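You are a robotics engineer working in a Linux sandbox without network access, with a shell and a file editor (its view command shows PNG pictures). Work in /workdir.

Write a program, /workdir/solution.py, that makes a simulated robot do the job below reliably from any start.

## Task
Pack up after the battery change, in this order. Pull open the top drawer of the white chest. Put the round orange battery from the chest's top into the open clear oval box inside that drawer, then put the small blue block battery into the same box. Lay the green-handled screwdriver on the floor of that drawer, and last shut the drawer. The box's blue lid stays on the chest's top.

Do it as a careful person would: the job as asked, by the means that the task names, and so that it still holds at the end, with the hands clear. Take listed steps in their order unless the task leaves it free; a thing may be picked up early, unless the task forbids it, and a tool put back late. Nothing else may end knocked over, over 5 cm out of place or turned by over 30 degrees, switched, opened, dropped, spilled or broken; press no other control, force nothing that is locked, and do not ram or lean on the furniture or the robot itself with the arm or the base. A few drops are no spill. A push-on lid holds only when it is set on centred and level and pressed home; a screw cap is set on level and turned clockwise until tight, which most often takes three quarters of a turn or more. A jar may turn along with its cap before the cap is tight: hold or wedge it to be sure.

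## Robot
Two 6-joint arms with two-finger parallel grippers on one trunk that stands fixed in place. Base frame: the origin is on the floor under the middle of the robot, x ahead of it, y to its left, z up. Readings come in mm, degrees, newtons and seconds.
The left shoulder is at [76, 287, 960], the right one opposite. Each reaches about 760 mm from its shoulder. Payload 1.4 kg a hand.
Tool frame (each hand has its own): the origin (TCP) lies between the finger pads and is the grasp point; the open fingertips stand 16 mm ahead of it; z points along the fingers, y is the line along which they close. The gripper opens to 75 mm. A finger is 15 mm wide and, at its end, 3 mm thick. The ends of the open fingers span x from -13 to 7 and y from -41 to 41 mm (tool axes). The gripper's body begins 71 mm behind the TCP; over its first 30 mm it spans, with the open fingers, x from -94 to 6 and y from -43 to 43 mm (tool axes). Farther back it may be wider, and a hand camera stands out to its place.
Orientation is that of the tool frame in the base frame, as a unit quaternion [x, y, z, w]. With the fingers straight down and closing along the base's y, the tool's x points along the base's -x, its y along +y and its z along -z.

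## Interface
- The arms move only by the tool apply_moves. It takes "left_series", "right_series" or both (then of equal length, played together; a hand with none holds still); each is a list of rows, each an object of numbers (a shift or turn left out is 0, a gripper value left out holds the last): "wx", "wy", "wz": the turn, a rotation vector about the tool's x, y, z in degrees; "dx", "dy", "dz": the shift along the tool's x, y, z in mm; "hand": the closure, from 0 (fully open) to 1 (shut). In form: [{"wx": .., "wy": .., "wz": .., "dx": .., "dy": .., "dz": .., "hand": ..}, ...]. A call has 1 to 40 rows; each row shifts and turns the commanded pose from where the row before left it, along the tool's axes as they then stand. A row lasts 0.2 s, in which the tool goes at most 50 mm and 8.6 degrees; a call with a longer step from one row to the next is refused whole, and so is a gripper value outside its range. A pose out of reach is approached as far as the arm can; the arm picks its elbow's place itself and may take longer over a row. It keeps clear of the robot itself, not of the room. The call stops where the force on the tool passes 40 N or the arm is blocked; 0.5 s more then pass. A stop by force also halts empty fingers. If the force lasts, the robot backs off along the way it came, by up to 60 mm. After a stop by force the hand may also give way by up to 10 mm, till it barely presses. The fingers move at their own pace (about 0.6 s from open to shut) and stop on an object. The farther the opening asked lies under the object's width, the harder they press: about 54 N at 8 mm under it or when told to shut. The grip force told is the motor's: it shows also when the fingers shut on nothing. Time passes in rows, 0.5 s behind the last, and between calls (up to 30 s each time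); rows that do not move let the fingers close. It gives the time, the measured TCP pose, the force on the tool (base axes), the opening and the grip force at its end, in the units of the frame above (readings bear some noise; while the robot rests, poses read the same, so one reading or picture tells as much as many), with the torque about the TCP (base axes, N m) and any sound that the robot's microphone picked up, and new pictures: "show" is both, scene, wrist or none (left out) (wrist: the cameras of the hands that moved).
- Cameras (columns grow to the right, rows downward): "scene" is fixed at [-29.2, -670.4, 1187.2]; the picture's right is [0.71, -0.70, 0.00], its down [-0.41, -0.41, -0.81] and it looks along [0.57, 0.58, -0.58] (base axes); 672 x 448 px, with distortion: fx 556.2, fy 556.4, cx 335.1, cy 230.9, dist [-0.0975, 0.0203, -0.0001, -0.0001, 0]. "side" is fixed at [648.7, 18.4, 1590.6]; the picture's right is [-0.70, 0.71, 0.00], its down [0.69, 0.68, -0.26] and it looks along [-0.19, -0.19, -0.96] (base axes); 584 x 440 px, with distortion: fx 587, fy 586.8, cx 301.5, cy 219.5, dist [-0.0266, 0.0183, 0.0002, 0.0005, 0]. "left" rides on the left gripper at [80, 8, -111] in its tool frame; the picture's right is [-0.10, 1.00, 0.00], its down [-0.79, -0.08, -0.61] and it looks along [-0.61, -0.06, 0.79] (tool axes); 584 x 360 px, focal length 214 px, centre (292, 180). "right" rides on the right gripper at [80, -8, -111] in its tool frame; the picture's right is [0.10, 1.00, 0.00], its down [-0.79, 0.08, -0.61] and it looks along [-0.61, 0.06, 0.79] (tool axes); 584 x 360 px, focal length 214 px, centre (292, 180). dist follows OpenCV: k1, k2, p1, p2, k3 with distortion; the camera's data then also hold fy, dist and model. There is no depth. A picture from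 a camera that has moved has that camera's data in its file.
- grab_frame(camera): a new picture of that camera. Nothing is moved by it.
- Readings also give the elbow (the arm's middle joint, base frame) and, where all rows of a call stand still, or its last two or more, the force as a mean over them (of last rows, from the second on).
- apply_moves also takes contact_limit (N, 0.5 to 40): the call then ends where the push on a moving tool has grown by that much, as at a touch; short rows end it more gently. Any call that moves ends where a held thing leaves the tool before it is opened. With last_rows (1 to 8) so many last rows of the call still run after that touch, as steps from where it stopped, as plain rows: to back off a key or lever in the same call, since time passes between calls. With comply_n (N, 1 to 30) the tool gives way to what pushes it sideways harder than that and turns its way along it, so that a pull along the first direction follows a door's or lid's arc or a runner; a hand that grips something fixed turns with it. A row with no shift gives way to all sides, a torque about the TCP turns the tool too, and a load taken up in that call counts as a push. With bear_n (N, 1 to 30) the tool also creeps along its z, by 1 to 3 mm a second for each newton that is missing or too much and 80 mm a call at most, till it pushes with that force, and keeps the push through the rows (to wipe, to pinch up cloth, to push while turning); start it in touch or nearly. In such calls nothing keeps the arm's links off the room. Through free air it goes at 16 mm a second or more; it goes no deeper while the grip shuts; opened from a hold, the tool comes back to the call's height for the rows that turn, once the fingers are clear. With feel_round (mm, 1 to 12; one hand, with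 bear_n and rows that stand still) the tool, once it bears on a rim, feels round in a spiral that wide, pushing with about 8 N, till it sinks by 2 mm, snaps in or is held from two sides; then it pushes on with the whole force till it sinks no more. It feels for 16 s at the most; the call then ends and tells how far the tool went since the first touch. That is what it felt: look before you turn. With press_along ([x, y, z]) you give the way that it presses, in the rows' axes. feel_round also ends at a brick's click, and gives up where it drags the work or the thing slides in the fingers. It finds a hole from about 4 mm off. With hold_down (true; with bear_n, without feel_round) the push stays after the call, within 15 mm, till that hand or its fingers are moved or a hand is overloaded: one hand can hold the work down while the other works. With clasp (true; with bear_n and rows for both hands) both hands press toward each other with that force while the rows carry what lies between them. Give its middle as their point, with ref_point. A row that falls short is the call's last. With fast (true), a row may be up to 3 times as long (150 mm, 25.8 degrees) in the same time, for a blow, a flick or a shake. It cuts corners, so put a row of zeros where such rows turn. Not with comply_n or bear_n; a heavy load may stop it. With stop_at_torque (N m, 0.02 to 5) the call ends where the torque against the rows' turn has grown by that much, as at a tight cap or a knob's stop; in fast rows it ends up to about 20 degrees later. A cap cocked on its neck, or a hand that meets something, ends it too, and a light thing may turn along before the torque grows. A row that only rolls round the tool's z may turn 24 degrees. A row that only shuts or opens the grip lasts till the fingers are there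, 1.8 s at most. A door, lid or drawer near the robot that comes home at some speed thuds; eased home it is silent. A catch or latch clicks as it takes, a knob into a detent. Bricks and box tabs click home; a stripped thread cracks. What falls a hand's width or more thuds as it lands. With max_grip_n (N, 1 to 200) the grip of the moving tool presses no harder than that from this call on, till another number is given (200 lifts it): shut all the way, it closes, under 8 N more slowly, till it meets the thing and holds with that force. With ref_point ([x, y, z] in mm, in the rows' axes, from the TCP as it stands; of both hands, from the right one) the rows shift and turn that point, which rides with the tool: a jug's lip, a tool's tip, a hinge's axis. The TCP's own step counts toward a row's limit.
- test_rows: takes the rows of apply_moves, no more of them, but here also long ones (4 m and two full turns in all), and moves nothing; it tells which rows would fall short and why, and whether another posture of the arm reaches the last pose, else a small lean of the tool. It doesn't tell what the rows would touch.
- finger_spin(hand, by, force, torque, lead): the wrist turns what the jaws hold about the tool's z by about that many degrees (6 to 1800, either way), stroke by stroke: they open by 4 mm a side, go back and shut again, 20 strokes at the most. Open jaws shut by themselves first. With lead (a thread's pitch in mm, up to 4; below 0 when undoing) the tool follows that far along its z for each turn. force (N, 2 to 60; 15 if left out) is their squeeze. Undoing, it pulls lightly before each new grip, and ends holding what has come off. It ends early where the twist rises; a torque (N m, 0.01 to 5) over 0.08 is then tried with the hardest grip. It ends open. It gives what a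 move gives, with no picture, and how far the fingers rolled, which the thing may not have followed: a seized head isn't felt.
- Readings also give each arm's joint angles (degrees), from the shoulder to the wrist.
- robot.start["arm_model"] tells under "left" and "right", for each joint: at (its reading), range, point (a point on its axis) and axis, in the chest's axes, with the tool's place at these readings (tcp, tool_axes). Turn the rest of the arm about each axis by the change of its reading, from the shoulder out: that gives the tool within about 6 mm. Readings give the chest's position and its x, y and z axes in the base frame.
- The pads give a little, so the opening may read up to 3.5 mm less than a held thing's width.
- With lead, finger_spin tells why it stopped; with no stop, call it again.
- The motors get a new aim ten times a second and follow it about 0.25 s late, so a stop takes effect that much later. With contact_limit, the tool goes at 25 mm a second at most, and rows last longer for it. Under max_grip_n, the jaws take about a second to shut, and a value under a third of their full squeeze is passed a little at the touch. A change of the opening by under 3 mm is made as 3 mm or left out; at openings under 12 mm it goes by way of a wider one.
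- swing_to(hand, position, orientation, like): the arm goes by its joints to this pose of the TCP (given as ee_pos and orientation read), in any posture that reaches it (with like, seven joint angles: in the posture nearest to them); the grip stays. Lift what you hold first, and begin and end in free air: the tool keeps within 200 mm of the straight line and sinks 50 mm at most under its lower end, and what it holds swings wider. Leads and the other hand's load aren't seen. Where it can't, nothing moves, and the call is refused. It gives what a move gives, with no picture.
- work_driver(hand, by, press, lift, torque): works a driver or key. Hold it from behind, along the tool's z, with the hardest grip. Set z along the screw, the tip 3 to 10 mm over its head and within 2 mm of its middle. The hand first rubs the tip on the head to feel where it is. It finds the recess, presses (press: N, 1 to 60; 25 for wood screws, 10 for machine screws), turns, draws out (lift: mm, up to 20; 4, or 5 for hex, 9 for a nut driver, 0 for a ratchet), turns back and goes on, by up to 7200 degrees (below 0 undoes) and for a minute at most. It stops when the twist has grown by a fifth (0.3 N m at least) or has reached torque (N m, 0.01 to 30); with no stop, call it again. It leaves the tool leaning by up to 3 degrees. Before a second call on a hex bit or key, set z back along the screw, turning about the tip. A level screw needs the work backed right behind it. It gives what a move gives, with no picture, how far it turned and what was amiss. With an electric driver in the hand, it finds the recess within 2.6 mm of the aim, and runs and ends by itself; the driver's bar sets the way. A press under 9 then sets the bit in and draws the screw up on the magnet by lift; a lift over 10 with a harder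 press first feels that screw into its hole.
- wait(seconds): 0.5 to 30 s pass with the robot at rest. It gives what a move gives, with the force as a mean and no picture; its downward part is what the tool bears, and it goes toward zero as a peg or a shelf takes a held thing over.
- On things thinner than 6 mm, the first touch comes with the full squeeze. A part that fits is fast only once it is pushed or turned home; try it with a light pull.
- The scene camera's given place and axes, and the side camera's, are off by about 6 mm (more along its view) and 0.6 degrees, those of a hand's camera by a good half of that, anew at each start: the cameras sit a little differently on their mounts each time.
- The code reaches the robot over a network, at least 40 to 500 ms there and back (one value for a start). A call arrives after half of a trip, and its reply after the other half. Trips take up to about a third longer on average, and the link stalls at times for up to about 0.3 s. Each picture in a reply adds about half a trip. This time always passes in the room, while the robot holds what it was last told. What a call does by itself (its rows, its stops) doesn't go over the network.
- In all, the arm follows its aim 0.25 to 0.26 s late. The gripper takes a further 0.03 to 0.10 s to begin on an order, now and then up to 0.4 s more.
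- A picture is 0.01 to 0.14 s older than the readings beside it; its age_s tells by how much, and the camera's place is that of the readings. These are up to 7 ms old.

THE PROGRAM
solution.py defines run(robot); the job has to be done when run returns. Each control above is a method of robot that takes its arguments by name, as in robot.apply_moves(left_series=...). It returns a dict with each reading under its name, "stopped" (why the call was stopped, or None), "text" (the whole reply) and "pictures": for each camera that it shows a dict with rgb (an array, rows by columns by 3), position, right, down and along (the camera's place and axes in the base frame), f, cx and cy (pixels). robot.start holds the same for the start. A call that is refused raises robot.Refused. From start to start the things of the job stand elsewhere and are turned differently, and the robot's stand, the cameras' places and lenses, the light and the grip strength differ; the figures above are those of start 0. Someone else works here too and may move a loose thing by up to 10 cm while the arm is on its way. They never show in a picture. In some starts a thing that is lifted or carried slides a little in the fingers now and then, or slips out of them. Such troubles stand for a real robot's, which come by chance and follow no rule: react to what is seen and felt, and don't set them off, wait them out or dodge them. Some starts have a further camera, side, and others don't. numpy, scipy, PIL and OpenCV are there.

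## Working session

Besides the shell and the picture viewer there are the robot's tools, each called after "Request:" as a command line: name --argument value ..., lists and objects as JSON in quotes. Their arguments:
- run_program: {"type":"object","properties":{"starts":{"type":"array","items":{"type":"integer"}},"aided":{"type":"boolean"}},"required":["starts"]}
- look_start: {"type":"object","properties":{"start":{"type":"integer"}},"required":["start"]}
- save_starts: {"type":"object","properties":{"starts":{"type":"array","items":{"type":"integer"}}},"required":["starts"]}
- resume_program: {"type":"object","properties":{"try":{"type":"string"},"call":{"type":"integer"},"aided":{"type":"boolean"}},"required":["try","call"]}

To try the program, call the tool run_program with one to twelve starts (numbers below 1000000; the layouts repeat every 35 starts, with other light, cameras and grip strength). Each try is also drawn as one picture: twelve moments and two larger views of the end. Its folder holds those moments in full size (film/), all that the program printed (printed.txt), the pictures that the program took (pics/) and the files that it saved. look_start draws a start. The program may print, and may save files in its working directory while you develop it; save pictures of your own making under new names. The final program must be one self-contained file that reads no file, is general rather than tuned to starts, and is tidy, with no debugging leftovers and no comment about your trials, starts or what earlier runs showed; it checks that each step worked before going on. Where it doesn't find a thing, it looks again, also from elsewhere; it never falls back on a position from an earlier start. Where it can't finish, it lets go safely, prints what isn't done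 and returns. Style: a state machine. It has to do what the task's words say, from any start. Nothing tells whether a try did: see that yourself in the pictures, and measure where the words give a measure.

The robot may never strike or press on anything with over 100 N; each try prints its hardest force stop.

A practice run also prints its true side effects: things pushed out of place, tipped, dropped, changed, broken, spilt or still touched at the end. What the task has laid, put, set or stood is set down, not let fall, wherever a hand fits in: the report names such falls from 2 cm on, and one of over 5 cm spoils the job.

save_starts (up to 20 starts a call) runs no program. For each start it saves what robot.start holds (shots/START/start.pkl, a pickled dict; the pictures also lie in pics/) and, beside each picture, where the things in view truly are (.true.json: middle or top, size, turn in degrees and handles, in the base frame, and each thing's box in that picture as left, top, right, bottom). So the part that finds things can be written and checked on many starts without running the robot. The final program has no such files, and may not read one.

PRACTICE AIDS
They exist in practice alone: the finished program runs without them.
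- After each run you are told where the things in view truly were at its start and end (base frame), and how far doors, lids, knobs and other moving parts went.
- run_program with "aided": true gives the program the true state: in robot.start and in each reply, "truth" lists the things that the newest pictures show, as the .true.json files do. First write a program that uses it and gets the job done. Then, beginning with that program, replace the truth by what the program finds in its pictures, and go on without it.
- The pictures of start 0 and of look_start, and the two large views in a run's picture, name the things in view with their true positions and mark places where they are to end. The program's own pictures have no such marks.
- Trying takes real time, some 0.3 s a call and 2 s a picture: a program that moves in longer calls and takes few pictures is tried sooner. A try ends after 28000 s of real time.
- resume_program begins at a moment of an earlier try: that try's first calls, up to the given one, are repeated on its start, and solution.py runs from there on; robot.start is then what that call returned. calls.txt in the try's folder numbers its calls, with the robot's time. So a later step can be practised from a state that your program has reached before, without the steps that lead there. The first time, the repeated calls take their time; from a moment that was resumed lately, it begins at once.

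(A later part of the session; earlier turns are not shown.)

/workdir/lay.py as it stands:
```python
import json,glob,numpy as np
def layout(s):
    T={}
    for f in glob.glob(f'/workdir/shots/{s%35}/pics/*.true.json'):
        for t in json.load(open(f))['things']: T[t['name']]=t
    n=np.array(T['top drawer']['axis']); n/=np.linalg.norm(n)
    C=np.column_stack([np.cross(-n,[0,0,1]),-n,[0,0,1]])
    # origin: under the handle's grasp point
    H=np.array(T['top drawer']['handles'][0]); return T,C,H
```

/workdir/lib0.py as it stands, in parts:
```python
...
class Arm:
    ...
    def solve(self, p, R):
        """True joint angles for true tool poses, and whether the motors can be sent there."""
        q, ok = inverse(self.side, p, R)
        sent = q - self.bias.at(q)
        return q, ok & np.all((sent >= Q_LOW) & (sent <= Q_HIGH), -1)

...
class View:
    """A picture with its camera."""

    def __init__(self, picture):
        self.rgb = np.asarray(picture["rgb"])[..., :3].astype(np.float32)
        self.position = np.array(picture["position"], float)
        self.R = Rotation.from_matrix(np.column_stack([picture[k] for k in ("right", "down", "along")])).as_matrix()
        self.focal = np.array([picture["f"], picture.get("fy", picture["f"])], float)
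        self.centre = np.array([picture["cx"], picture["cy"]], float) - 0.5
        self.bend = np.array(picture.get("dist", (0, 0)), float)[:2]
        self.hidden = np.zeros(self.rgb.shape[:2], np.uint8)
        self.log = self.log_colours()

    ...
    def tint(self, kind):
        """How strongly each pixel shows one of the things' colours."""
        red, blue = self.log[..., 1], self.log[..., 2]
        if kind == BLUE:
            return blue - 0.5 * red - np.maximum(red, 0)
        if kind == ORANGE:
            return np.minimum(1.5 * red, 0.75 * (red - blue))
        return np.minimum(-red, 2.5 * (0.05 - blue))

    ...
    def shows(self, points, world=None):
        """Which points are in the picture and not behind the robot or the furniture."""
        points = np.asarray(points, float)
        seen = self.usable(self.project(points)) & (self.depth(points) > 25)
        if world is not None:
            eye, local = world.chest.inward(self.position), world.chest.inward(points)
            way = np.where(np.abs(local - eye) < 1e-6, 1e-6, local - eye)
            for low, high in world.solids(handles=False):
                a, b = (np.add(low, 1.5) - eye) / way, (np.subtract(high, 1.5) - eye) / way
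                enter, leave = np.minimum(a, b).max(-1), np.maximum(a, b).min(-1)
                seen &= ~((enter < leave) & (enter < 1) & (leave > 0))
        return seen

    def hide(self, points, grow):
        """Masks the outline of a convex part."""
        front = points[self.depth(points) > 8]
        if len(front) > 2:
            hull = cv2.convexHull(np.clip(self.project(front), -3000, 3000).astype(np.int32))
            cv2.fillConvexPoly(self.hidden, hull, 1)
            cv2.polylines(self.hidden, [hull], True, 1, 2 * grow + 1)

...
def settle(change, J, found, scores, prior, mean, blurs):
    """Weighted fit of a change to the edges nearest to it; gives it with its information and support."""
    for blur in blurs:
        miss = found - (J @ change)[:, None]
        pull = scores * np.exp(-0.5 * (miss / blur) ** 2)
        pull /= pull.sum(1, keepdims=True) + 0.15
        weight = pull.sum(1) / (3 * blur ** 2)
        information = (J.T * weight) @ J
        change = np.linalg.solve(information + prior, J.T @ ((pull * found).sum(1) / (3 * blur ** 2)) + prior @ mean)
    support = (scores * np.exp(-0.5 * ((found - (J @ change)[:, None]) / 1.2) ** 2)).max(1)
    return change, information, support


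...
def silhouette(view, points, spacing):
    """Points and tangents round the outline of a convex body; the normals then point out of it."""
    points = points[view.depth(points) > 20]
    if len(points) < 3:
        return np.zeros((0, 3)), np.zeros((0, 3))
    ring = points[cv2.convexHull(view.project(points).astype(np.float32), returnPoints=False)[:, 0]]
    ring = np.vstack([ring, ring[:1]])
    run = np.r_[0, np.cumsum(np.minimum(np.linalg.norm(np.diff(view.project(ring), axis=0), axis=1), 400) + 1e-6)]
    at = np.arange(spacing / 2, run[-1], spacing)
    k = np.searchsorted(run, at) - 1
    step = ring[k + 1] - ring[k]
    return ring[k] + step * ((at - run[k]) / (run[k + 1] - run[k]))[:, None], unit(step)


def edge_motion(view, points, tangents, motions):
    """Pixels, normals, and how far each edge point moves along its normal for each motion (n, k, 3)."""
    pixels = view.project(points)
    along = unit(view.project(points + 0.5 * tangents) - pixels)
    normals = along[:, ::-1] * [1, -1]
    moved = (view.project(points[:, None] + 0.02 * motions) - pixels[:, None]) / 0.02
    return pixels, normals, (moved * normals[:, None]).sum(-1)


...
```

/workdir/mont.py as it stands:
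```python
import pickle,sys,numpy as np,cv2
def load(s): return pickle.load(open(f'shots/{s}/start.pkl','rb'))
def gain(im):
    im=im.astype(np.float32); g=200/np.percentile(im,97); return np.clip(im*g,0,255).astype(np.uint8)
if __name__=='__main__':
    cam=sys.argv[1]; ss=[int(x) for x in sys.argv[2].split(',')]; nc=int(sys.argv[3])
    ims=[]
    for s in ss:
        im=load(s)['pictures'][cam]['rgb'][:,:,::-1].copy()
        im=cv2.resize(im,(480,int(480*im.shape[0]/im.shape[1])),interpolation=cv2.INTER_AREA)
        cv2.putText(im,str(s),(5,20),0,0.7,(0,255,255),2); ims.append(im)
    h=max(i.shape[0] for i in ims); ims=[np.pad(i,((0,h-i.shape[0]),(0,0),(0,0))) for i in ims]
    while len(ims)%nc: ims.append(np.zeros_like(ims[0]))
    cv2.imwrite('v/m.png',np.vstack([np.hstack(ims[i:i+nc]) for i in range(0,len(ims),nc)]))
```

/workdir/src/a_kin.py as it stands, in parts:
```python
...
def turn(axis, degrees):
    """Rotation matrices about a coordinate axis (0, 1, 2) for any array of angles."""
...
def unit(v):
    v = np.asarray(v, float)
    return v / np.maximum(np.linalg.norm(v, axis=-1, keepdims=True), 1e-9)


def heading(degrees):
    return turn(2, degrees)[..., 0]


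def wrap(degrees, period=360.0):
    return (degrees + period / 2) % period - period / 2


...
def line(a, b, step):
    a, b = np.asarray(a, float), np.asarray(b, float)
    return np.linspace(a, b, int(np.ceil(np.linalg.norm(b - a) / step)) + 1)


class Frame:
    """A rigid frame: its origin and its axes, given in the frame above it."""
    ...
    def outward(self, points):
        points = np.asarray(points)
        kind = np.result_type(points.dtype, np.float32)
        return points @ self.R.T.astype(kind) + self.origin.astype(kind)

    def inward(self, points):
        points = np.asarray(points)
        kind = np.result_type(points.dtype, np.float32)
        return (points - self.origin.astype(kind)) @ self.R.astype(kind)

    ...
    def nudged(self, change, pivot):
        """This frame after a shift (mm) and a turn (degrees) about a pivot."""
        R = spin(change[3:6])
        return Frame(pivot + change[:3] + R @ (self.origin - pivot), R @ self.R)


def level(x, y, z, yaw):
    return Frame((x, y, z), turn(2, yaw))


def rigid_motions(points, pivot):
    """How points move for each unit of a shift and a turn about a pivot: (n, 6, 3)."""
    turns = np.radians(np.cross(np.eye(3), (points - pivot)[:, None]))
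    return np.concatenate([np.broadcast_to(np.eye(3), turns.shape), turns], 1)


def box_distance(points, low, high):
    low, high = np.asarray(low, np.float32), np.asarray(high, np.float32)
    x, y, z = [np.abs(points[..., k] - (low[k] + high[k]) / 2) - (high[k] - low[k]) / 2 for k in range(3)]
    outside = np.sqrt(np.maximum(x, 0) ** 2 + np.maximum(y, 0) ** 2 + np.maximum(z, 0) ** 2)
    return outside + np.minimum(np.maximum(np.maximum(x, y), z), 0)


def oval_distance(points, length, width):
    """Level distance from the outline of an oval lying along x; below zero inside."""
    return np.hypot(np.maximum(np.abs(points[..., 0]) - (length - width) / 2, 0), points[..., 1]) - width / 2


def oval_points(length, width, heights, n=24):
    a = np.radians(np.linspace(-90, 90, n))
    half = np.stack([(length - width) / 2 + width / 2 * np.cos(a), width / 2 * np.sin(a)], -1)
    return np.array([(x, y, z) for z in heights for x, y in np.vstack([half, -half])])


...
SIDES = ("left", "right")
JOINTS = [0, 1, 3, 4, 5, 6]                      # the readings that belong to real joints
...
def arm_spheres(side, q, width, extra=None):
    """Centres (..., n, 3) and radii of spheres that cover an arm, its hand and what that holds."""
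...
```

View /workdir/v/m.png

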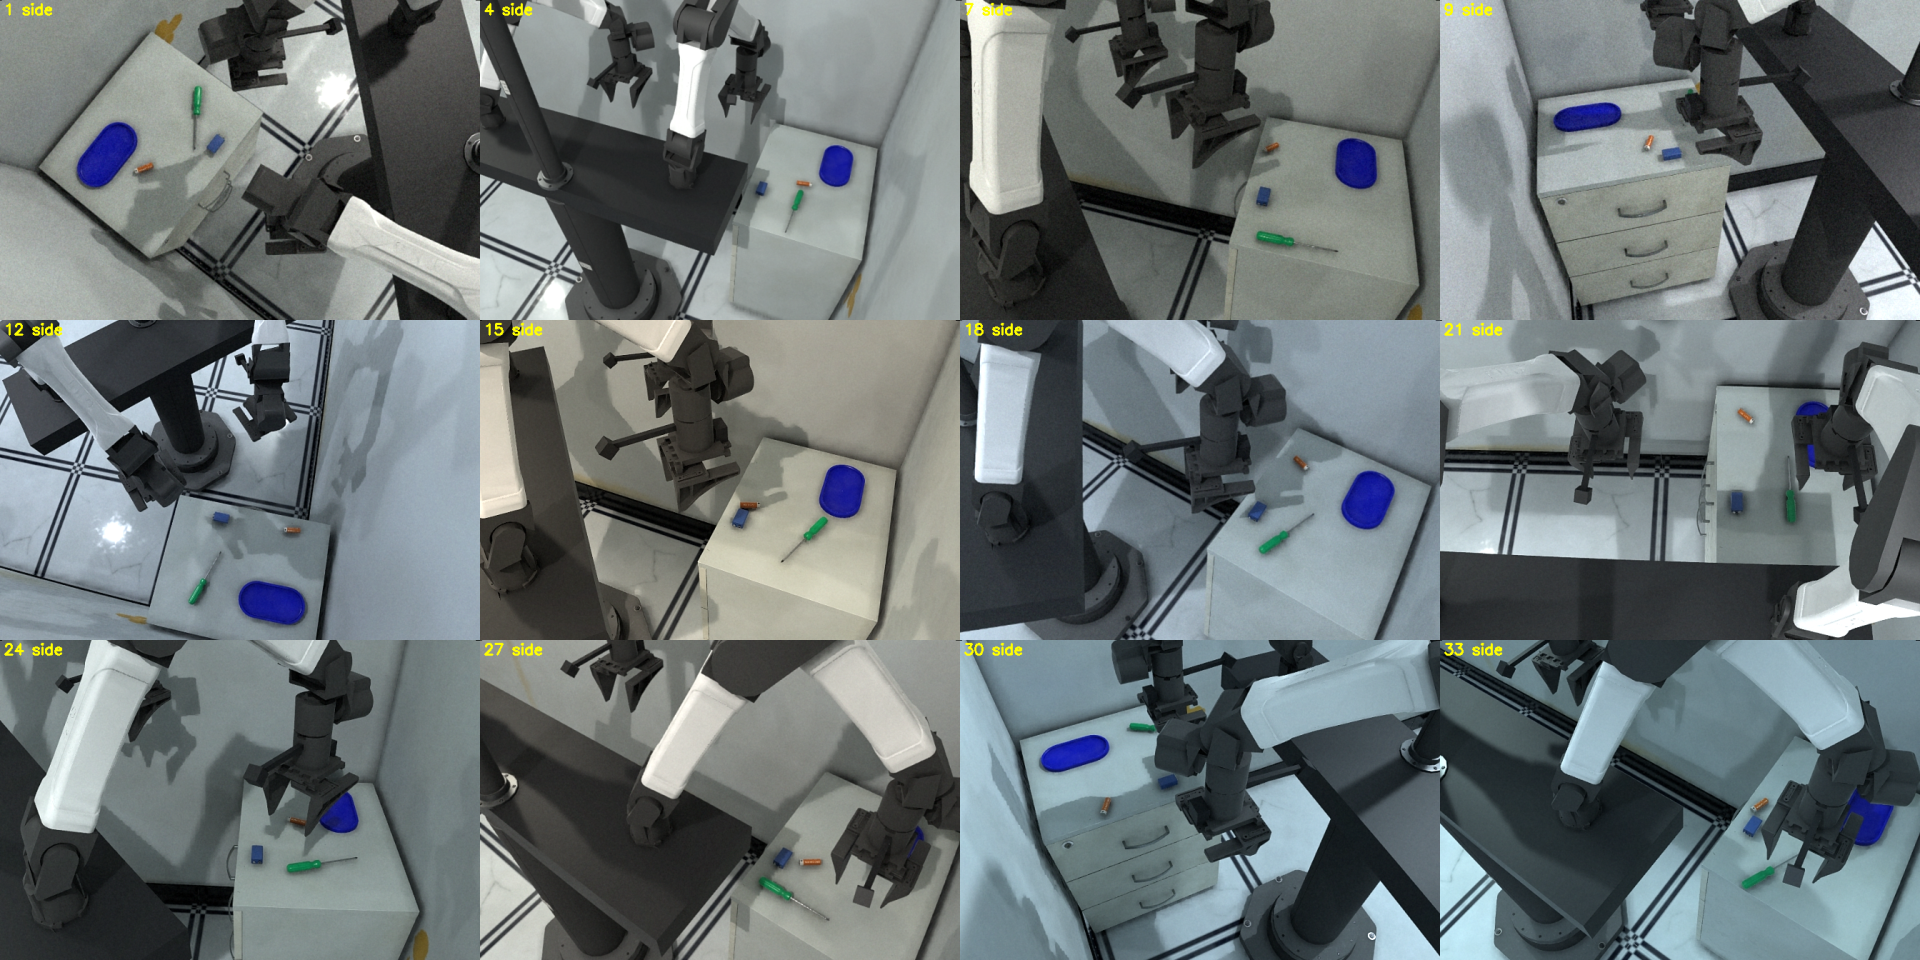

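```bash
cd /workdir && cat > src/b_world.py <<'EOF'


# ---------------------------------------------------------------- the chest and its corner
# Once the chest is found, all places are given in its frame: the origin is on the floor under
# the middle of the fronts, x runs to the right along them, y into the chest, z up.

HALF_WIDTH, DEPTH, TOP = 237.5, 385.0, 603.0
FRONT_LOW, FRONT_HIGH, FRONT_THICK = 402.0, 584.0, 18.0
DRAWER_PITCH = 184.0
HANDLE = np.array([0.0, -31, 492])
INNER_HALF, OUTER_HALF, INNER_FRONT, INNER_BACK, WALL_TOP, FLOOR = 184.0, 202.3, 36.0, 362.0, 533.5, 425.0
TRAVEL = 300.0
BOX_LENGTH, BOX_WIDTH, BOX_TOP = 179.0, 96.0, 523.0
LID_LENGTH, LID_WIDTH, LID_HEIGHT = 186.0, 103.0, 11.0


def handle_point(offset):
    """The middle of the bowed bar, so far along it from the handle's centre."""
    offset = np.asarray(offset, float)
    return HANDLE + np.stack([offset, 11 * (offset / 60) ** 2, 0 * offset], -1)


class World:
    """What is known of the room; all of it comes from the pictures and readings of this run."""

    def __init__(self):
        self.robot = None                        # the robot's base frame
        self.opening = 0.0
        self.doubt = 0.5                         # how far the opening may be off
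        self.lid = None
        self.box = None
        self.things = {}

    def drawer(self, opening=None):
        return Frame((0, -(self.opening if opening is None else opening), 0))

    def solids(self, opening=None):
        """The chest and its top drawer as boxes."""
        d = self.opening if opening is None else opening
        boxes = [((-HALF_WIDTH, 0, 0), (HALF_WIDTH, DEPTH, TOP))]
        if d > 1:
            boxes += [((-HALF_WIDTH, -d, FRONT_LOW), (HALF_WIDTH, FRONT_THICK - d, FRONT_HIGH)),
                      ((-OUTER_HALF, -d, FRONT_LOW), (OUTER_HALF, INNER_FRONT - d, WALL_TOP)),
                      ((-OUTER_HALF, -d, FRONT_LOW), (OUTER_HALF, 0, FLOOR)),
                      ((-OUTER_HALF, -d, FRONT_LOW), (-INNER_HALF, 0, WALL_TOP)),
                      ((INNER_HALF, -d, FRONT_LOW), (OUTER_HALF, 0, WALL_TOP))]
        if d > 60:
            boxes[0] = (-HALF_WIDTH, 0, FRONT_HIGH + 1), (HALF_WIDTH, DEPTH, TOP)
            boxes += [((-HALF_WIDTH, 0, 0), (HALF_WIDTH, DEPTH, FLOOR)),
                      ((-HALF_WIDTH, 0, 0), (-INNER_HALF, DEPTH, TOP)),
                      ((INNER_HALF, 0, 0), (HALF_WIDTH, DEPTH, TOP)),
                      ((-HALF_WIDTH, INNER_BACK - d, 0), (HALF_WIDTH, DEPTH, TOP))]
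        return boxes

    def distance(self, points, opening=None, handle=True, skip=None):
        """Distance from the furniture, the walls of its corner and the things on and in it."""
        if self.robot is None:
            return points[..., 2] - TOP - 100
        d = self.opening if opening is None else opening
        walls = np.minimum(points[..., 0] + HALF_WIDTH + 8, DEPTH + 8 - points[..., 1])
        near = points[..., 2] < TOP + 120
        result = np.minimum(walls, points[..., 2] - TOP - 25)
        points, gap = points[near], walls[near]
        boxes = self.solids(d) + [((-68, -37, 100), (68, 0, 316)), ((-204, -d, 548), (-180, 62 - d, 574))]
        for low, high in boxes + [((-68, -37 - d, 485), (68, -d, 499))] * handle:
            gap = np.minimum(gap, box_distance(points, low, high))
        if self.lid is not None:
            local = self.lid.inward(points)
            gap = np.minimum(gap, np.maximum(oval_distance(local, LID_LENGTH, LID_WIDTH), local[..., 2] - LID_HEIGHT))
        if self.box is not None:
            wall = np.abs(oval_distance(self.box.inward(points), BOX_LENGTH, BOX_WIDTH) + 2) - 2
            above = points[..., 2] - BOX_TOP
            gap = np.minimum(gap, np.where(above > 0, np.hypot(np.maximum(wall, 0), above), wall))
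        for thing in self.things.values():
            if thing is not skip and thing.place is not None:
                gap = np.minimum(gap, thing.distance(points))
        result[near] = gap
        return result
EOF
cat > src/c_view.py <<'EOF'


# ---------------------------------------------------------------- pictures and edges

STEP, GAP, BAR, DARK, RIM, NAVY, BLUE, ORANGE, GREEN = range(9)       # the kinds of edge that are looked for
COLOURS = (NAVY, BLUE, ORANGE, GREEN)


def camera_frame(picture):
    axes = np.column_stack([picture[k] for k in ("right", "down", "along")])
    return Frame(picture["position"], Rotation.from_matrix(axes).as_matrix())


def white_of(picture):
    """The colour that a camera gives to the room's pale, neutral surfaces."""
    pixels = np.asarray(picture["rgb"], np.float32)[::3, ::3, :3].reshape(-1, 3)
    return np.median(pixels[pixels.sum(1) >= np.percentile(pixels.sum(1), 60)], 0) + 1


class View:
    """A picture with its camera."""

    def __init__(self, picture, frame, white):
        self.frame = frame
        self.focal = np.array([picture["f"], picture.get("fy", picture["f"])], float)
        self.centre = np.array([picture["cx"], picture["cy"]], float) - 0.5
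        self.bend = np.array(picture.get("dist", (0, 0)), float)[:2]
        soft = cv2.GaussianBlur(np.asarray(picture["rgb"], np.float32)[..., :3], (0, 0), 0.6) / white
        r, g, b = np.moveaxis(np.log(soft / np.percentile(soft[::3, ::3, 1], 80) + 0.08), -1, 0)
        self.log = np.dstack([0.3 * r + 0.5 * g + 0.2 * b, r - g, b - g]).astype(np.float32)
        self.hidden = np.zeros(r.shape, np.uint8)

    def tint(self, kind):
        """How strongly each pixel shows one of the things' colours."""
        red, blue = self.log[..., 1], self.log[..., 2]
        if kind == NAVY:
            return 0.7 * (blue - np.abs(red))
        if kind == BLUE:
            return np.minimum(-1.8 * red, 1.6 * blue)
        if kind == ORANGE:
            return np.minimum(1.5 * red, 0.75 * (red - blue))
        return np.minimum(-red, 2.5 * (0.05 - blue))

    def project(self, points):
        local = self.frame.inward(points)
        flat = local[..., :2] / np.maximum(local[..., 2:], 1e-3)
        r2 = np.minimum((flat ** 2).sum(-1, keepdims=True), 2)
        return flat * (1 + self.bend[0] * r2 + self.bend[1] * r2 ** 2) * self.focal + self.centre

    def rays(self, pixels):
        bent = (np.asarray(pixels, float) - self.centre) / self.focal
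        flat = bent
        for _ in range(6):
            r2 = (flat ** 2).sum(-1, keepdims=True)
            flat = bent / (1 + self.bend[0] * r2 + self.bend[1] * r2 ** 2)
        return np.concatenate([flat, np.ones_like(flat[..., :1])], -1) @ self.frame.R.T

    def on_level(self, pixels, z):
        d = self.rays(pixels)
        return self.frame.origin + d * (z - self.frame.origin[2]) / np.minimum(d[..., 2:], -1e-3)

    def depth(self, points):
        return self.frame.inward(points)[..., 2]

    def sample(self, image, pixels):
        flat = np.clip(pixels, -9, 3000).astype(np.float32).reshape(len(pixels), -1, 2)
        out = cv2.remap(image, flat, None, cv2.INTER_LINEAR, borderMode=cv2.BORDER_REPLICATE)
        return out.reshape(pixels.shape[:-1] + image.shape[2:])

    def usable(self, pixels, border=3):
        h, w = self.hidden.shape
        u, v = np.moveaxis(np.rint(np.clip(pixels, -9, 3000)).astype(int), -1, 0)
        inside = (u >= border) & (u < w - border) & (v >= border) & (v < h - border)
        return inside & (self.hidden[np.clip(v, 0, h - 1), np.clip(u, 0, w - 1)] == 0)

    def shows(self, points, world=None):
        """Which points are in the picture and not behind the robot or the furniture."""
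        points = np.asarray(points, float)
        seen = self.usable(self.project(points)) & (self.depth(points) > 25)
        return seen if world is None else seen & in_sight(self.frame.origin, points, world)

    def hide(self, points, grow):
        """Masks the outline of a convex part."""
        front = points[self.depth(points) > 8]
        if len(front) > 2:
            hull = cv2.convexHull(np.clip(self.project(front), -3000, 3000).astype(np.int32))
            cv2.fillConvexPoly(self.hidden, hull, 1)
            cv2.polylines(self.hidden, [hull], True, 1, 2 * grow + 1)

    def hide_spheres(self, centres, radii):
        for pixel, depth, radius in zip(self.project(centres), self.depth(centres), radii):
            if depth > radius and np.abs(pixel).max() < 2000:
                cv2.circle(self.hidden, tuple(pixel.astype(int)), int(self.focal[0] * radius / depth), 1, -1)


def in_sight(eye, points, world):
    """Whether the furniture leaves the line from an eye to each point free."""
    way = np.where(np.abs(points - eye) < 1e-6, 1e-6, points - eye)
    free = np.ones(way.shape[:-1], bool)
    for low, high in world.solids():
        a, b = (np.add(low, 1.5) - eye) / way, (np.subtract(high, 1.5) - eye) / way
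        enter, leave = np.minimum(a, b).max(-1), np.maximum(a, b).min(-1)
        free &= ~((enter < leave) & (enter < 1) & (leave > 0))
    return free


def find_edges(view, pixels, normals, kinds, reach, widths=None):
    """The best few edges of its kind along each normal: their offsets in pixels and their scores (0 to 1)."""
    kinds = np.broadcast_to(kinds, len(pixels))
    offsets = np.arange(-reach - 6, reach + 6.1, 0.5)
    tangents = normals[:, ::-1] * [1, -1]
    spots = pixels[:, None] + offsets[:, None] * normals[:, None]
    strips = spots[:, :, None] + np.array([-3, -1.5, 0, 1.5, 3])[:, None] * tangents[:, None, None]
    values = view.sample(view.log, strips)
    profile = values.mean(2)

    def slope(signal, sigma):
        return 2 * ndimage.gaussian_filter1d(signal, 2 * sigma, axis=1, order=1)

    def dip(signal, sigma):
        return (2 * sigma) ** 2 * ndimage.gaussian_filter1d(signal, 2 * sigma, axis=1, order=2)

    lengthwise = ndimage.gaussian_filter1d(values[:, :, 3:, 0].mean(2) - values[:, :, :2, 0].mean(2), 2, axis=1) / 4.5
    across = slope(profile, 1.0)
    response = np.sqrt(across[..., 0] ** 2 + 0.4 * (across[..., 1:] ** 2).sum(-1)) - 1.2 * np.abs(lengthwise)
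    response /= 0.018
    response[kinds == DARK] = across[kinds == DARK, :, 0] / 0.1
    for k in np.flatnonzero((kinds == GAP) | (kinds == BAR)):
        sigma = float(np.clip(0.45 * widths[k], 0.8, 3.5))
        light = profile[k:k + 1, :, 0]
        response[k] = (dip(light, sigma) - 0.6 * sigma * np.abs(slope(light, sigma)))[0] / 0.02
    for kind in COLOURS:
        if (kinds == kind).any():
            tint = view.sample(view.tint(kind), strips[kinds == kind, :, 1:4]).mean(2)
            response[kinds == kind] = -slope(np.clip(tint, 0, 0.9), 1.0) / 0.05
    response = np.where(view.usable(spots), np.maximum(response, 0), 0)
    peak = response == ndimage.maximum_filter1d(response, 7, axis=1)
    scores = np.where(peak, response ** 2 / (response ** 2 + 1), 0)
    before, after = np.roll(response, 1, 1), np.roll(response, -1, 1)
    exact = offsets + 0.25 * np.clip((after - before) / np.maximum(2 * response - before - after, 1e-6), -1, 1)
    best = np.argsort(-scores[:, 12:-12], axis=1)[:, :max(3, int(reach // 4))] + 12
    return np.take_along_axis(exact, best, 1), np.take_along_axis(scores, best, 1)


def edge_motion(view, points, tangents, motions):
    """Pixels, normals, and how far each edge point moves along its normal for each motion (n, k, 3)."""
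    pixels = view.project(points)
    along = unit(view.project(points + 0.5 * tangents) - pixels)
    normals = along[:, ::-1] * [1, -1]
    moved = (view.project(points[:, None] + 0.02 * motions) - pixels[:, None]) / 0.02
    return pixels, normals, (moved * normals[:, None]).sum(-1)


def settle(change, J, found, scores, prior, mean, blurs):
    """Weighted fit of a change to the edges nearest to it; gives it with its information and support."""
    for blur in blurs:
        miss = found - (J @ change)[:, None]
        pull = scores * np.exp(-0.5 * (miss / blur) ** 2)
        pull /= pull.sum(1, keepdims=True) + 0.15
        weight = pull.sum(1) / (3 * blur ** 2)
        information = (J.T * weight) @ J
        change = np.linalg.solve(information + prior, J.T @ ((pull * found).sum(1) / (3 * blur ** 2)) + prior @ mean)
    support = (scores * np.exp(-0.5 * ((found - (J @ change)[:, None]) / 1.2) ** 2)).max(1)
    return change, information, support


def silhouette(view, points, spacing):
    """Points and tangents round the outline of a convex body; the normals then point out of it."""
    points = points[view.depth(points) > 20]
    if len(points) < 3:
        return np.zeros((0, 3)), np.zeros((0, 3))
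    ring = points[cv2.convexHull(view.project(points).astype(np.float32), returnPoints=False)[:, 0]]
    ring = np.vstack([ring, ring[:1]])
    run = np.r_[0, np.cumsum(np.minimum(np.linalg.norm(np.diff(view.project(ring), axis=0), axis=1), 400) + 1e-6)]
    at = np.arange(spacing / 2, run[-1], spacing)
    k = np.searchsorted(run, at) - 1
    step = ring[k + 1] - ring[k]
    return ring[k] + step * ((at - run[k]) / (run[k + 1] - run[k]))[:, None], unit(step)


# ---------------------------------------------------------------- placing a camera by the chest's edges

def chest_lines(opening):
    """The chest's straight edges: (from, to, kind, whether the drawer carries it)."""
    w, d = HALF_WIDTH, opening
    lines = [((-w, y, TOP), (w, y, TOP), STEP, 0) for y in (0, DEPTH)]
    lines += [((x, 0, TOP), (x, DEPTH, TOP), STEP, 0) for x in (-w, w)]
    lines += [((w, DEPTH, 40), (w, DEPTH, TOP), STEP, 0), ((-w, 0, 33), (w, 0, 33), STEP, 0)]
    lines += [((x, 0, 33), (x, 0, TOP if d < 5 else FRONT_LOW), STEP, 0) for x in (-w, w)]
    lines += [((-w, 0, FRONT_HIGH + 1 - k * DRAWER_PITCH), (w, 0, FRONT_HIGH + 1 - k * DRAWER_PITCH), GAP, 0)
              for k in ((0, 1, 2) if d < 5 else (2,))]
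    for k in range(3):
        bow = handle_point(np.linspace(-58, 58, 5)) - [0, 0, k * DRAWER_PITCH]
        lines += [(a, b, BAR, k == 0) for a, b in zip(bow, bow[1:])]
    if d >= 5:
        lines += [((-w, y, z), (w, y, z), STEP, 1) for y, z in ((0, FRONT_HIGH), (FRONT_THICK, FRONT_HIGH), (0, FRONT_LOW))]
        lines += [((x, 0, FRONT_LOW), (x, 0, FRONT_HIGH), STEP, 1) for x in (-w, w)]
        lines += [((-w, 0, FRONT_HIGH + 2), (w, 0, FRONT_HIGH + 2), STEP, 0)]
    if d >= 60:
        lines += [((x, INNER_FRONT, WALL_TOP), (x, d, WALL_TOP), STEP, 1)
                  for x in (-OUTER_HALF, -INNER_HALF, INNER_HALF, OUTER_HALF)]
        lines += [((-INNER_HALF, INNER_FRONT, WALL_TOP), (INNER_HALF, INNER_FRONT, WALL_TOP), STEP, 1)]
    return lines


def chest_outline(world, view):
    """Points on the chest's edges that a view shows: (points, tangents, kinds, on the drawer)."""
    parts = []
    lines = chest_lines(world.opening)
    rows = [line(a, b, 1.5)[2:-2] - [0, moves * world.opening, 0] for a, b, _, moves in lines]
    seen = np.split(view.shows(np.vstack(rows), world), np.cumsum([len(r) for r in rows]))
    for (a, b, kind, moves), points, shown in zip(lines, rows, seen):
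        points = points[shown]
        if len(points) > 3:
            run = np.r_[0, np.cumsum(np.minimum(np.linalg.norm(np.diff(view.project(points), axis=0), axis=1), 9))]
            points = points[np.searchsorted(run, np.arange(min(4, run[-1] / 2), run[-1], 9))]
            parts.append(np.hstack([points, np.tile([*unit(np.subtract(b, a)), kind, moves], (len(points), 1))]))
    if world.lid is not None:
        points, tangents = silhouette(view, world.lid.outward(oval_points(LID_LENGTH, LID_WIDTH, (0, LID_HEIGHT))), 7)
        parts.append(np.hstack([points, tangents, np.tile([NAVY, 0], (len(points), 1))])[view.shows(points, world)])
    parts = np.vstack(parts + [np.zeros((0, 8))])
    return parts[:, :3], parts[:, 3:6], parts[:, 6].astype(int), parts[:, 7]


def register(view, world, pivot, covariance):
    """Fits a camera's place (shift, turn about the pivot) and the drawer's opening to the chest's edges.

    Gives the change of these seven, the information on it, and how well each edge point agrees.
    """
    frame, opening, prior = view.frame, world.opening, np.linalg.inv(covariance)
    none = np.zeros(7)

    def measure(change, reach=None):
        view.frame, world.opening = frame.nudged(change, pivot), max(opening + change[6], 0)
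        points, tangents, kinds, moves = chest_outline(world, view)
        if len(points) < 12:
            return None
        motions = -np.concatenate([rigid_motions(points, pivot + change[:3]), moves[:, None, None] * [0, 1.0, 0]], 1)
        pixels, normals, J = edge_motion(view, points, tangents, motions)
        reach = reach or int(np.clip(2.6 * np.percentile(np.sqrt(((J @ covariance) * J).sum(1)), 80), 8, 56))
        widths = np.where(kinds == BAR, 9, 2) * view.focal[0] / view.depth(points)
        return (J, *find_edges(view, pixels, normals, kinds, reach, widths), reach)

    def merit(fit):
        return (fit[2] - 0.25).sum() - 1.5 * fit[0] @ prior @ fit[0]

    def polish(change):
        for blurs in ((3, 2.5, 2, 1.5), (1.5, 1.2, 1, 0.8, 0.8)):
            near = measure(change, 8)
            if near is None:
                return none, np.zeros((7, 7)), np.zeros(1)
            step, information, support = settle(none, *near[:3], prior, -change, blurs)
            change = change + step
        return change, information, support

    starts, first = [none], measure(none)
    if first is not None:
        J, found, scores, reach = first
        blur, rng = max(2.0, reach / 14), np.random.default_rng(0)
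        table = (scores[:, None] * np.exp(-0.5 * ((found[:, None] - np.arange(-reach, reach + 1)[:, None]) / blur) ** 2)).max(-1)
        table[:, [0, -1]] = 0
        draws = rng.normal(size=(6000, 7)) @ np.linalg.cholesky(covariance).T * rng.uniform(0.3, 1.4, (6000, 1))
        votes = table[np.arange(len(J)), np.clip(np.rint(draws @ J.T).astype(int) + reach, 0, 2 * reach)].sum(1)
        rough = [settle(s, J, found, scores, prior, none, (blur, blur, 2, 2, 1.5)) for s in [none, *draws[np.argsort(-votes)[:12]]]]
        starts = []
        for change, _, _ in sorted(rough, key=merit, reverse=True):
            if len(starts) < 3 and all(np.abs(J @ (change - c)).mean() > 1 for c in starts):
                starts.append(change)
    best = max(map(polish, starts), key=merit)
    view.frame, world.opening = frame, opening
    return best


def edge_pieces(view):
    """Short pieces of the picture's edges, laid onto the level of the chest's top: (x, y, direction, weight)."""
    light = cv2.GaussianBlur(view.log[..., 0], (0, 0), 1.0)
    gx, gy = cv2.Sobel(light, cv2.CV_32F, 1, 0) / 8, cv2.Sobel(light, cv2.CV_32F, 0, 1) / 8
    size = np.hypot(gx, gy)
    even = np.minimum(size, 0.02) / (size + 1e-6)
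    xx, xy, yy = [cv2.GaussianBlur(a * b * even ** 2, (0, 0), 3) for a, b in ((gx, gx), (gx, gy), (gy, gy))]
    angle = 0.5 * np.arctan2(2 * xy, xx - yy)
    order = np.hypot(xx - yy, 2 * xy) / (xx + yy + 1e-9)
    v, u = np.nonzero((size > 0.004) & (order > 0.55))
    pixels, normals = np.stack([u, v], -1).astype(float), np.stack([np.cos(angle[v, u]), np.sin(angle[v, u])], -1)
    sides = [ndimage.map_coordinates(size, (pixels + s * normals).T[::-1], order=1) for s in (-1, 1)]
    keep = (size[v, u] >= np.maximum(*sides)) & view.usable(pixels) & (unit(view.rays(pixels))[:, 2] < -0.25)
    pixels, normals, strength = pixels[keep], normals[keep], size[v, u][keep] / 0.008
    points = view.on_level(pixels, TOP)
    along = view.on_level(pixels + normals[:, ::-1] * [1, -1], TOP) - points
    weight = np.linalg.norm(along, axis=1) * strength ** 2 / (1 + strength ** 2)
    return points[:, 0], points[:, 1], np.degrees(np.arctan2(along[:, 1], along[:, 0])), weight


def chest_guesses(views, count=10):
    """Places of the chest in the base frame whose top fits the edges of these views and bears the blue lid."""
    cell, n = 7.0, 380
    half = np.rint(np.array([HALF_WIDTH, DEPTH / 2]) / cell).astype(int)
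    pieces = [edge_pieces(v) for v in views]
    lid = np.vstack([v.on_level(np.argwhere((v.tint(NAVY) > 0.6) & (v.hidden == 0))[:, ::-1], TOP) for v in views])

    def chart(x, y, yaw, weights=None):
        c, s = np.cos(np.radians(yaw)), np.sin(np.radians(yaw))
        span = [[-n * cell / 2, n * cell / 2]] * 2
        return np.histogram2d(c * x + s * y, c * y - s * x, n, span, weights=weights)[0].astype(np.float32)

    guesses = []
    for yaw in np.arange(0, 180, 1.5):
        votes = np.zeros((n, n), np.float32)
        for axis in (0, 1):
            sides = 0
            for x, y, direction, weight in pieces:
                near = np.abs(wrap(direction - yaw - 90 * axis, 180)) < 6
                marks = np.minimum(chart(x[near], y[near], yaw, weight[near]) / cell, 1)
                sides = sides + ndimage.maximum_filter1d(marks, 3, axis=1 - axis)
            sides = np.sqrt(np.maximum(ndimage.uniform_filter1d(sides, 2 * half[axis] + 1, axis=axis), 0))
            votes += np.roll(sides, half[1 - axis], 1 - axis) + np.roll(sides, -half[1 - axis], 1 - axis)
        if len(lid) > 30:
            votes += 2 * ndimage.uniform_filter(chart(lid[:, 0], lid[:, 1], yaw), 2 * half + 1) * np.prod(2 * half + 1) / len(lid)
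        for _ in range(3):
            i, j = np.unravel_index(np.argmax(votes), votes.shape)
            guesses.append((votes[i, j], turn(2, yaw) @ [(i + 0.5 - n / 2) * cell, (j + 0.5 - n / 2) * cell, 0], yaw))
            votes[max(i - 3, 0):i + 4, max(j - 3, 0):j + 4] = 0
    chosen = []
    for _, middle, yaw in sorted(guesses, key=lambda g: -g[0]):
        if len(chosen) < count and all(np.linalg.norm(middle - m) > 25 or abs(wrap(yaw - a, 180)) > 6 for m, a in chosen):
            chosen.append((middle, yaw))
    places = [level(*(middle - DEPTH / 2 * heading(yaw + flip + 90)), yaw + flip) for middle, yaw in chosen for flip in (0, 180)]
    return [p for p in places if p.inward(np.zeros(3))[1] < DEPTH / 4]
EOF
cat > t8.py <<'EOF'
import subprocess,time,sys,pickle
subprocess.run('cat src/a_kin.py src/b_world.py src/c_view.py > lib1.py',shell=True)
from lib1 import *
from mont import load
from lay import layout
np.set_printoptions(precision=1,suppress=True,linewidth=200)
for s in range(0,40):
    st=load(s); T,C,H=layout(s); o=H-31*(-C[:,1]); o[2]=0; true=Frame(o,C); out=[]
    for cams in (['scene','side'],['scene']):
        views=[]
        for c in cams:
            if c not in st['pictures']: continue
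            p=st['pictures'][c]; v=View(p,camera_frame(p),white_of(p))
            for side in SIDES:
                cs,r=arm_spheres(side,np.array(st[side+'_joint angles'])[JOINTS],75); v.hide_spheres(cs,r+9)
            views.append(v)
        t=time.time(); G=chest_guesses(views)
        k=[i for i,g in enumerate(G) if np.linalg.norm(g.origin-o)<30 and abs(wrap(g.yaw-true.yaw))<5]
        out.append((len(views),k,len(G),(G[k[0]].origin-o)[:2] if k else None,round(time.time()-t,1)))
    print(s,out)
EOF
export OMP_NUM_THREADS=1 OPENBLAS_NUM_THREADS=1; python3 t8.py
```

```text
0 [(2, [0, 4, 6], 10, array([-14.5,  -8.3]), 0.7), (1, [0, 1, 5], 10, array([-12. ,   2.2]), 0.5)]
1 [(2, [0, 2, 3], 10, array([ 3.2, -3.1]), 0.7), (1, [0], 10, array([ 3.2, -3.1]), 0.4)]
2 [(2, [0, 2], 10, array([17.4,  0.1]), 0.7), (1, [0, 1, 3], 10, array([17.4,  0.1]), 0.4)]
3 [(2, [0, 2, 3], 10, array([7.5, 1.8]), 0.6), (1, [0, 2], 10, array([13.7,  2.9]), 0.4)]
4 [(2, [0, 3], 10, array([-1.5,  2. ]), 0.6), (1, [0], 10, array([-1.5,  2. ]), 0.4)]
5 [(2, [0, 1], 10, array([-1.7, -9.8]), 0.6), (1, [0, 1], 10, array([-0.9, -3.6]), 0.4)]
6 [(2, [0, 1, 3], 10, array([12.4, -3.1]), 0.7), (1, [0, 1], 10, array([ -2.4, -18. ]), 0.4)]
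7 [(2, [0, 2], 10, array([12.4,  6.8]), 0.6), (1, [0], 10, array([18.3, 17.9]), 0.4)]
8 [(2, [0, 1], 10, array([18.4,  3.9]), 0.6), (1, [0, 1], 10, array([17.4, -9.8]), 0.4)]
9 [(2, [0, 1], 10, array([21.2, 18.6]), 0.6), (1, [2], 10, array([ 0.2, 19.1]), 0.4)]
10 [(2, [0], 10, array([ 8. , 11.9]), 0.7), (1, [7], 10, array([17.8,  1.3]), 0.5)]
11 [(2, [0, 1, 3], 10, array([9.9, 1.8]), 0.7), (1, [0, 2, 7], 10, array([14.8, -3.1]), 0.5)]
12 [(2, [0, 1], 10, array([ 2.9, -4.5]), 0.7), (1, [0, 1, 2], 10, array([-2.1, -9.4]), 0.5)]
13 [(2, [0, 1], 10, array([-10.7,  15.3]), 0.7), (1, [0, 1], 10, array([-10.7,  15.3]), 0.5)]
14 [(2, [0, 1, 6], 10, array([8. , 5.5]), 0.7), (1, [0, 1], 10, array([8. , 5.5]), 0.5)]
15 [(2, [0, 2], 10, array([-1.7, -8.1]), 0.8), (1, [0, 1, 5], 10, array([ 2.1, -7. ]), 0.5)]
16 [(2, [0, 1], 10, array([ -1.5, -18. ]), 0.7), (1, [0, 1], 10, array([  5.5, -25. ]), 0.5)]
17 [(2, [0, 1], 10, array([9.9, 0.1]), 0.7), (1, [0, 2, 5, 7], 10, array([14.8, -4.8]), 0.4)]
18 [(2, [0, 2, 4], 10, array([-7. ,  7.1]), 0.7), (1, [0, 1], 10, array([-9.9,  6.6]), 0.5)]
19 [(2, [0, 1, 2], 10, array([7.5, 1.8]), 0.7), (1, [0, 1, 2], 10, array([16.3, -4.2]), 0.5)]
20 [(2, [0, 1], 10, array([12.4, -3.1]), 0.7), (1, [0, 1, 2], 10, array([ 7.5, -8.1]), 0.5)]
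21 [(2, [0, 2], 10, array([  6. , -13.7]), 0.7), (1, [1, 2], 10, array([ 4.5, -9. ]), 0.5)]
22 [(2, [0, 1, 3, 5], 10, array([-11.6,  -8.1]), 0.7), (1, [0, 2], 10, array([-11.6,  -8.1]), 0.5)]
23 [(2, [0], 10, array([-11.6,   2.5]), 0.8), (1, [0, 2], 10, array([-21.5,  12.4]), 0.5)]
24 [(2, [0, 2, 4], 10, array([-1.7, -7.3]), 0.7), (1, [0, 2], 10, array([  8.2, -17.2]), 0.5)]
25 [(2, [0, 2], 10, array([7.5, 0.1]), 0.7), (1, [0, 2], 10, array([2.5, 5.1]), 0.5)]
26 [(2, [0, 1], 10, array([ 3.2, -3.1]), 0.7), (1, [0, 1], 10, array([ 7.2, -2.2]), 0.5)]
27 [(2, [0, 2, 3], 10, array([  5.5, -12. ]), 0.7), (1, [0, 3], 10, array([ -8.5, -12. ]), 0.4)]
28 [(2, [0], 10, array([-10.5,   4. ]), 0.7), (1, [1], 10, array([-10.5,   4. ]), 0.5)]
29 [(2, [0, 4], 10, array([11. ,  2.1]), 0.7), (1, [0], 10, array([15. , 11.7]), 0.5)]
30 [(2, [0, 2, 8], 10, array([ 4.5, 21. ]), 0.8), (1, [0, 7], 10, array([ 4.5, 21. ]), 0.5)]
31 [(2, [0, 2], 10, array([ 2.9, -2.8]), 0.7), (1, [0, 1, 6], 10, array([  7.8, -17.6]), 0.4)]
32 [(2, [0, 1, 4], 10, array([ 3.5, -8. ]), 0.7), (1, [0], 10, array([ 3.5, -8. ]), 0.5)]
33 [(2, [0, 1], 10, array([11.5, -4. ]), 0.7), (1, [0], 10, array([2.3, 7.4]), 0.5)]
34 [(2, [0, 1], 10, array([6.5, 0.4]), 0.8), (1, [0], 10, array([-1.5, 11. ]), 0.5)]
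35 [(2, [2, 4, 5], 10, array([6.1, 7.2]), 0.7), (1, [0, 3, 4], 10, array([1.1, 2.4]), 0.5)]
36 [(2, [0], 10, array([-1.7,  1.8]), 0.7), (1, [0, 1, 2], 10, array([-6.7, -3.1]), 0.4)]
37 [(2, [0, 1, 2, 3], 10, array([7.5, 0.1]), 0.7), (1, [0, 2, 4, 7], 10, array([18.7, 13.8]), 0.4)]
38 [(2, [0, 1], 10, array([ 2.5, -3.1]), 0.8), (1, [0, 1], 10, array([ 1.3, -8.8]), 0.5)]
39 [(2, [0, 2], 10, array([-22.5,  -5. ]), 0.9), (1, [2], 10, array([-15.2,  -4.2]), 0.6)]
```

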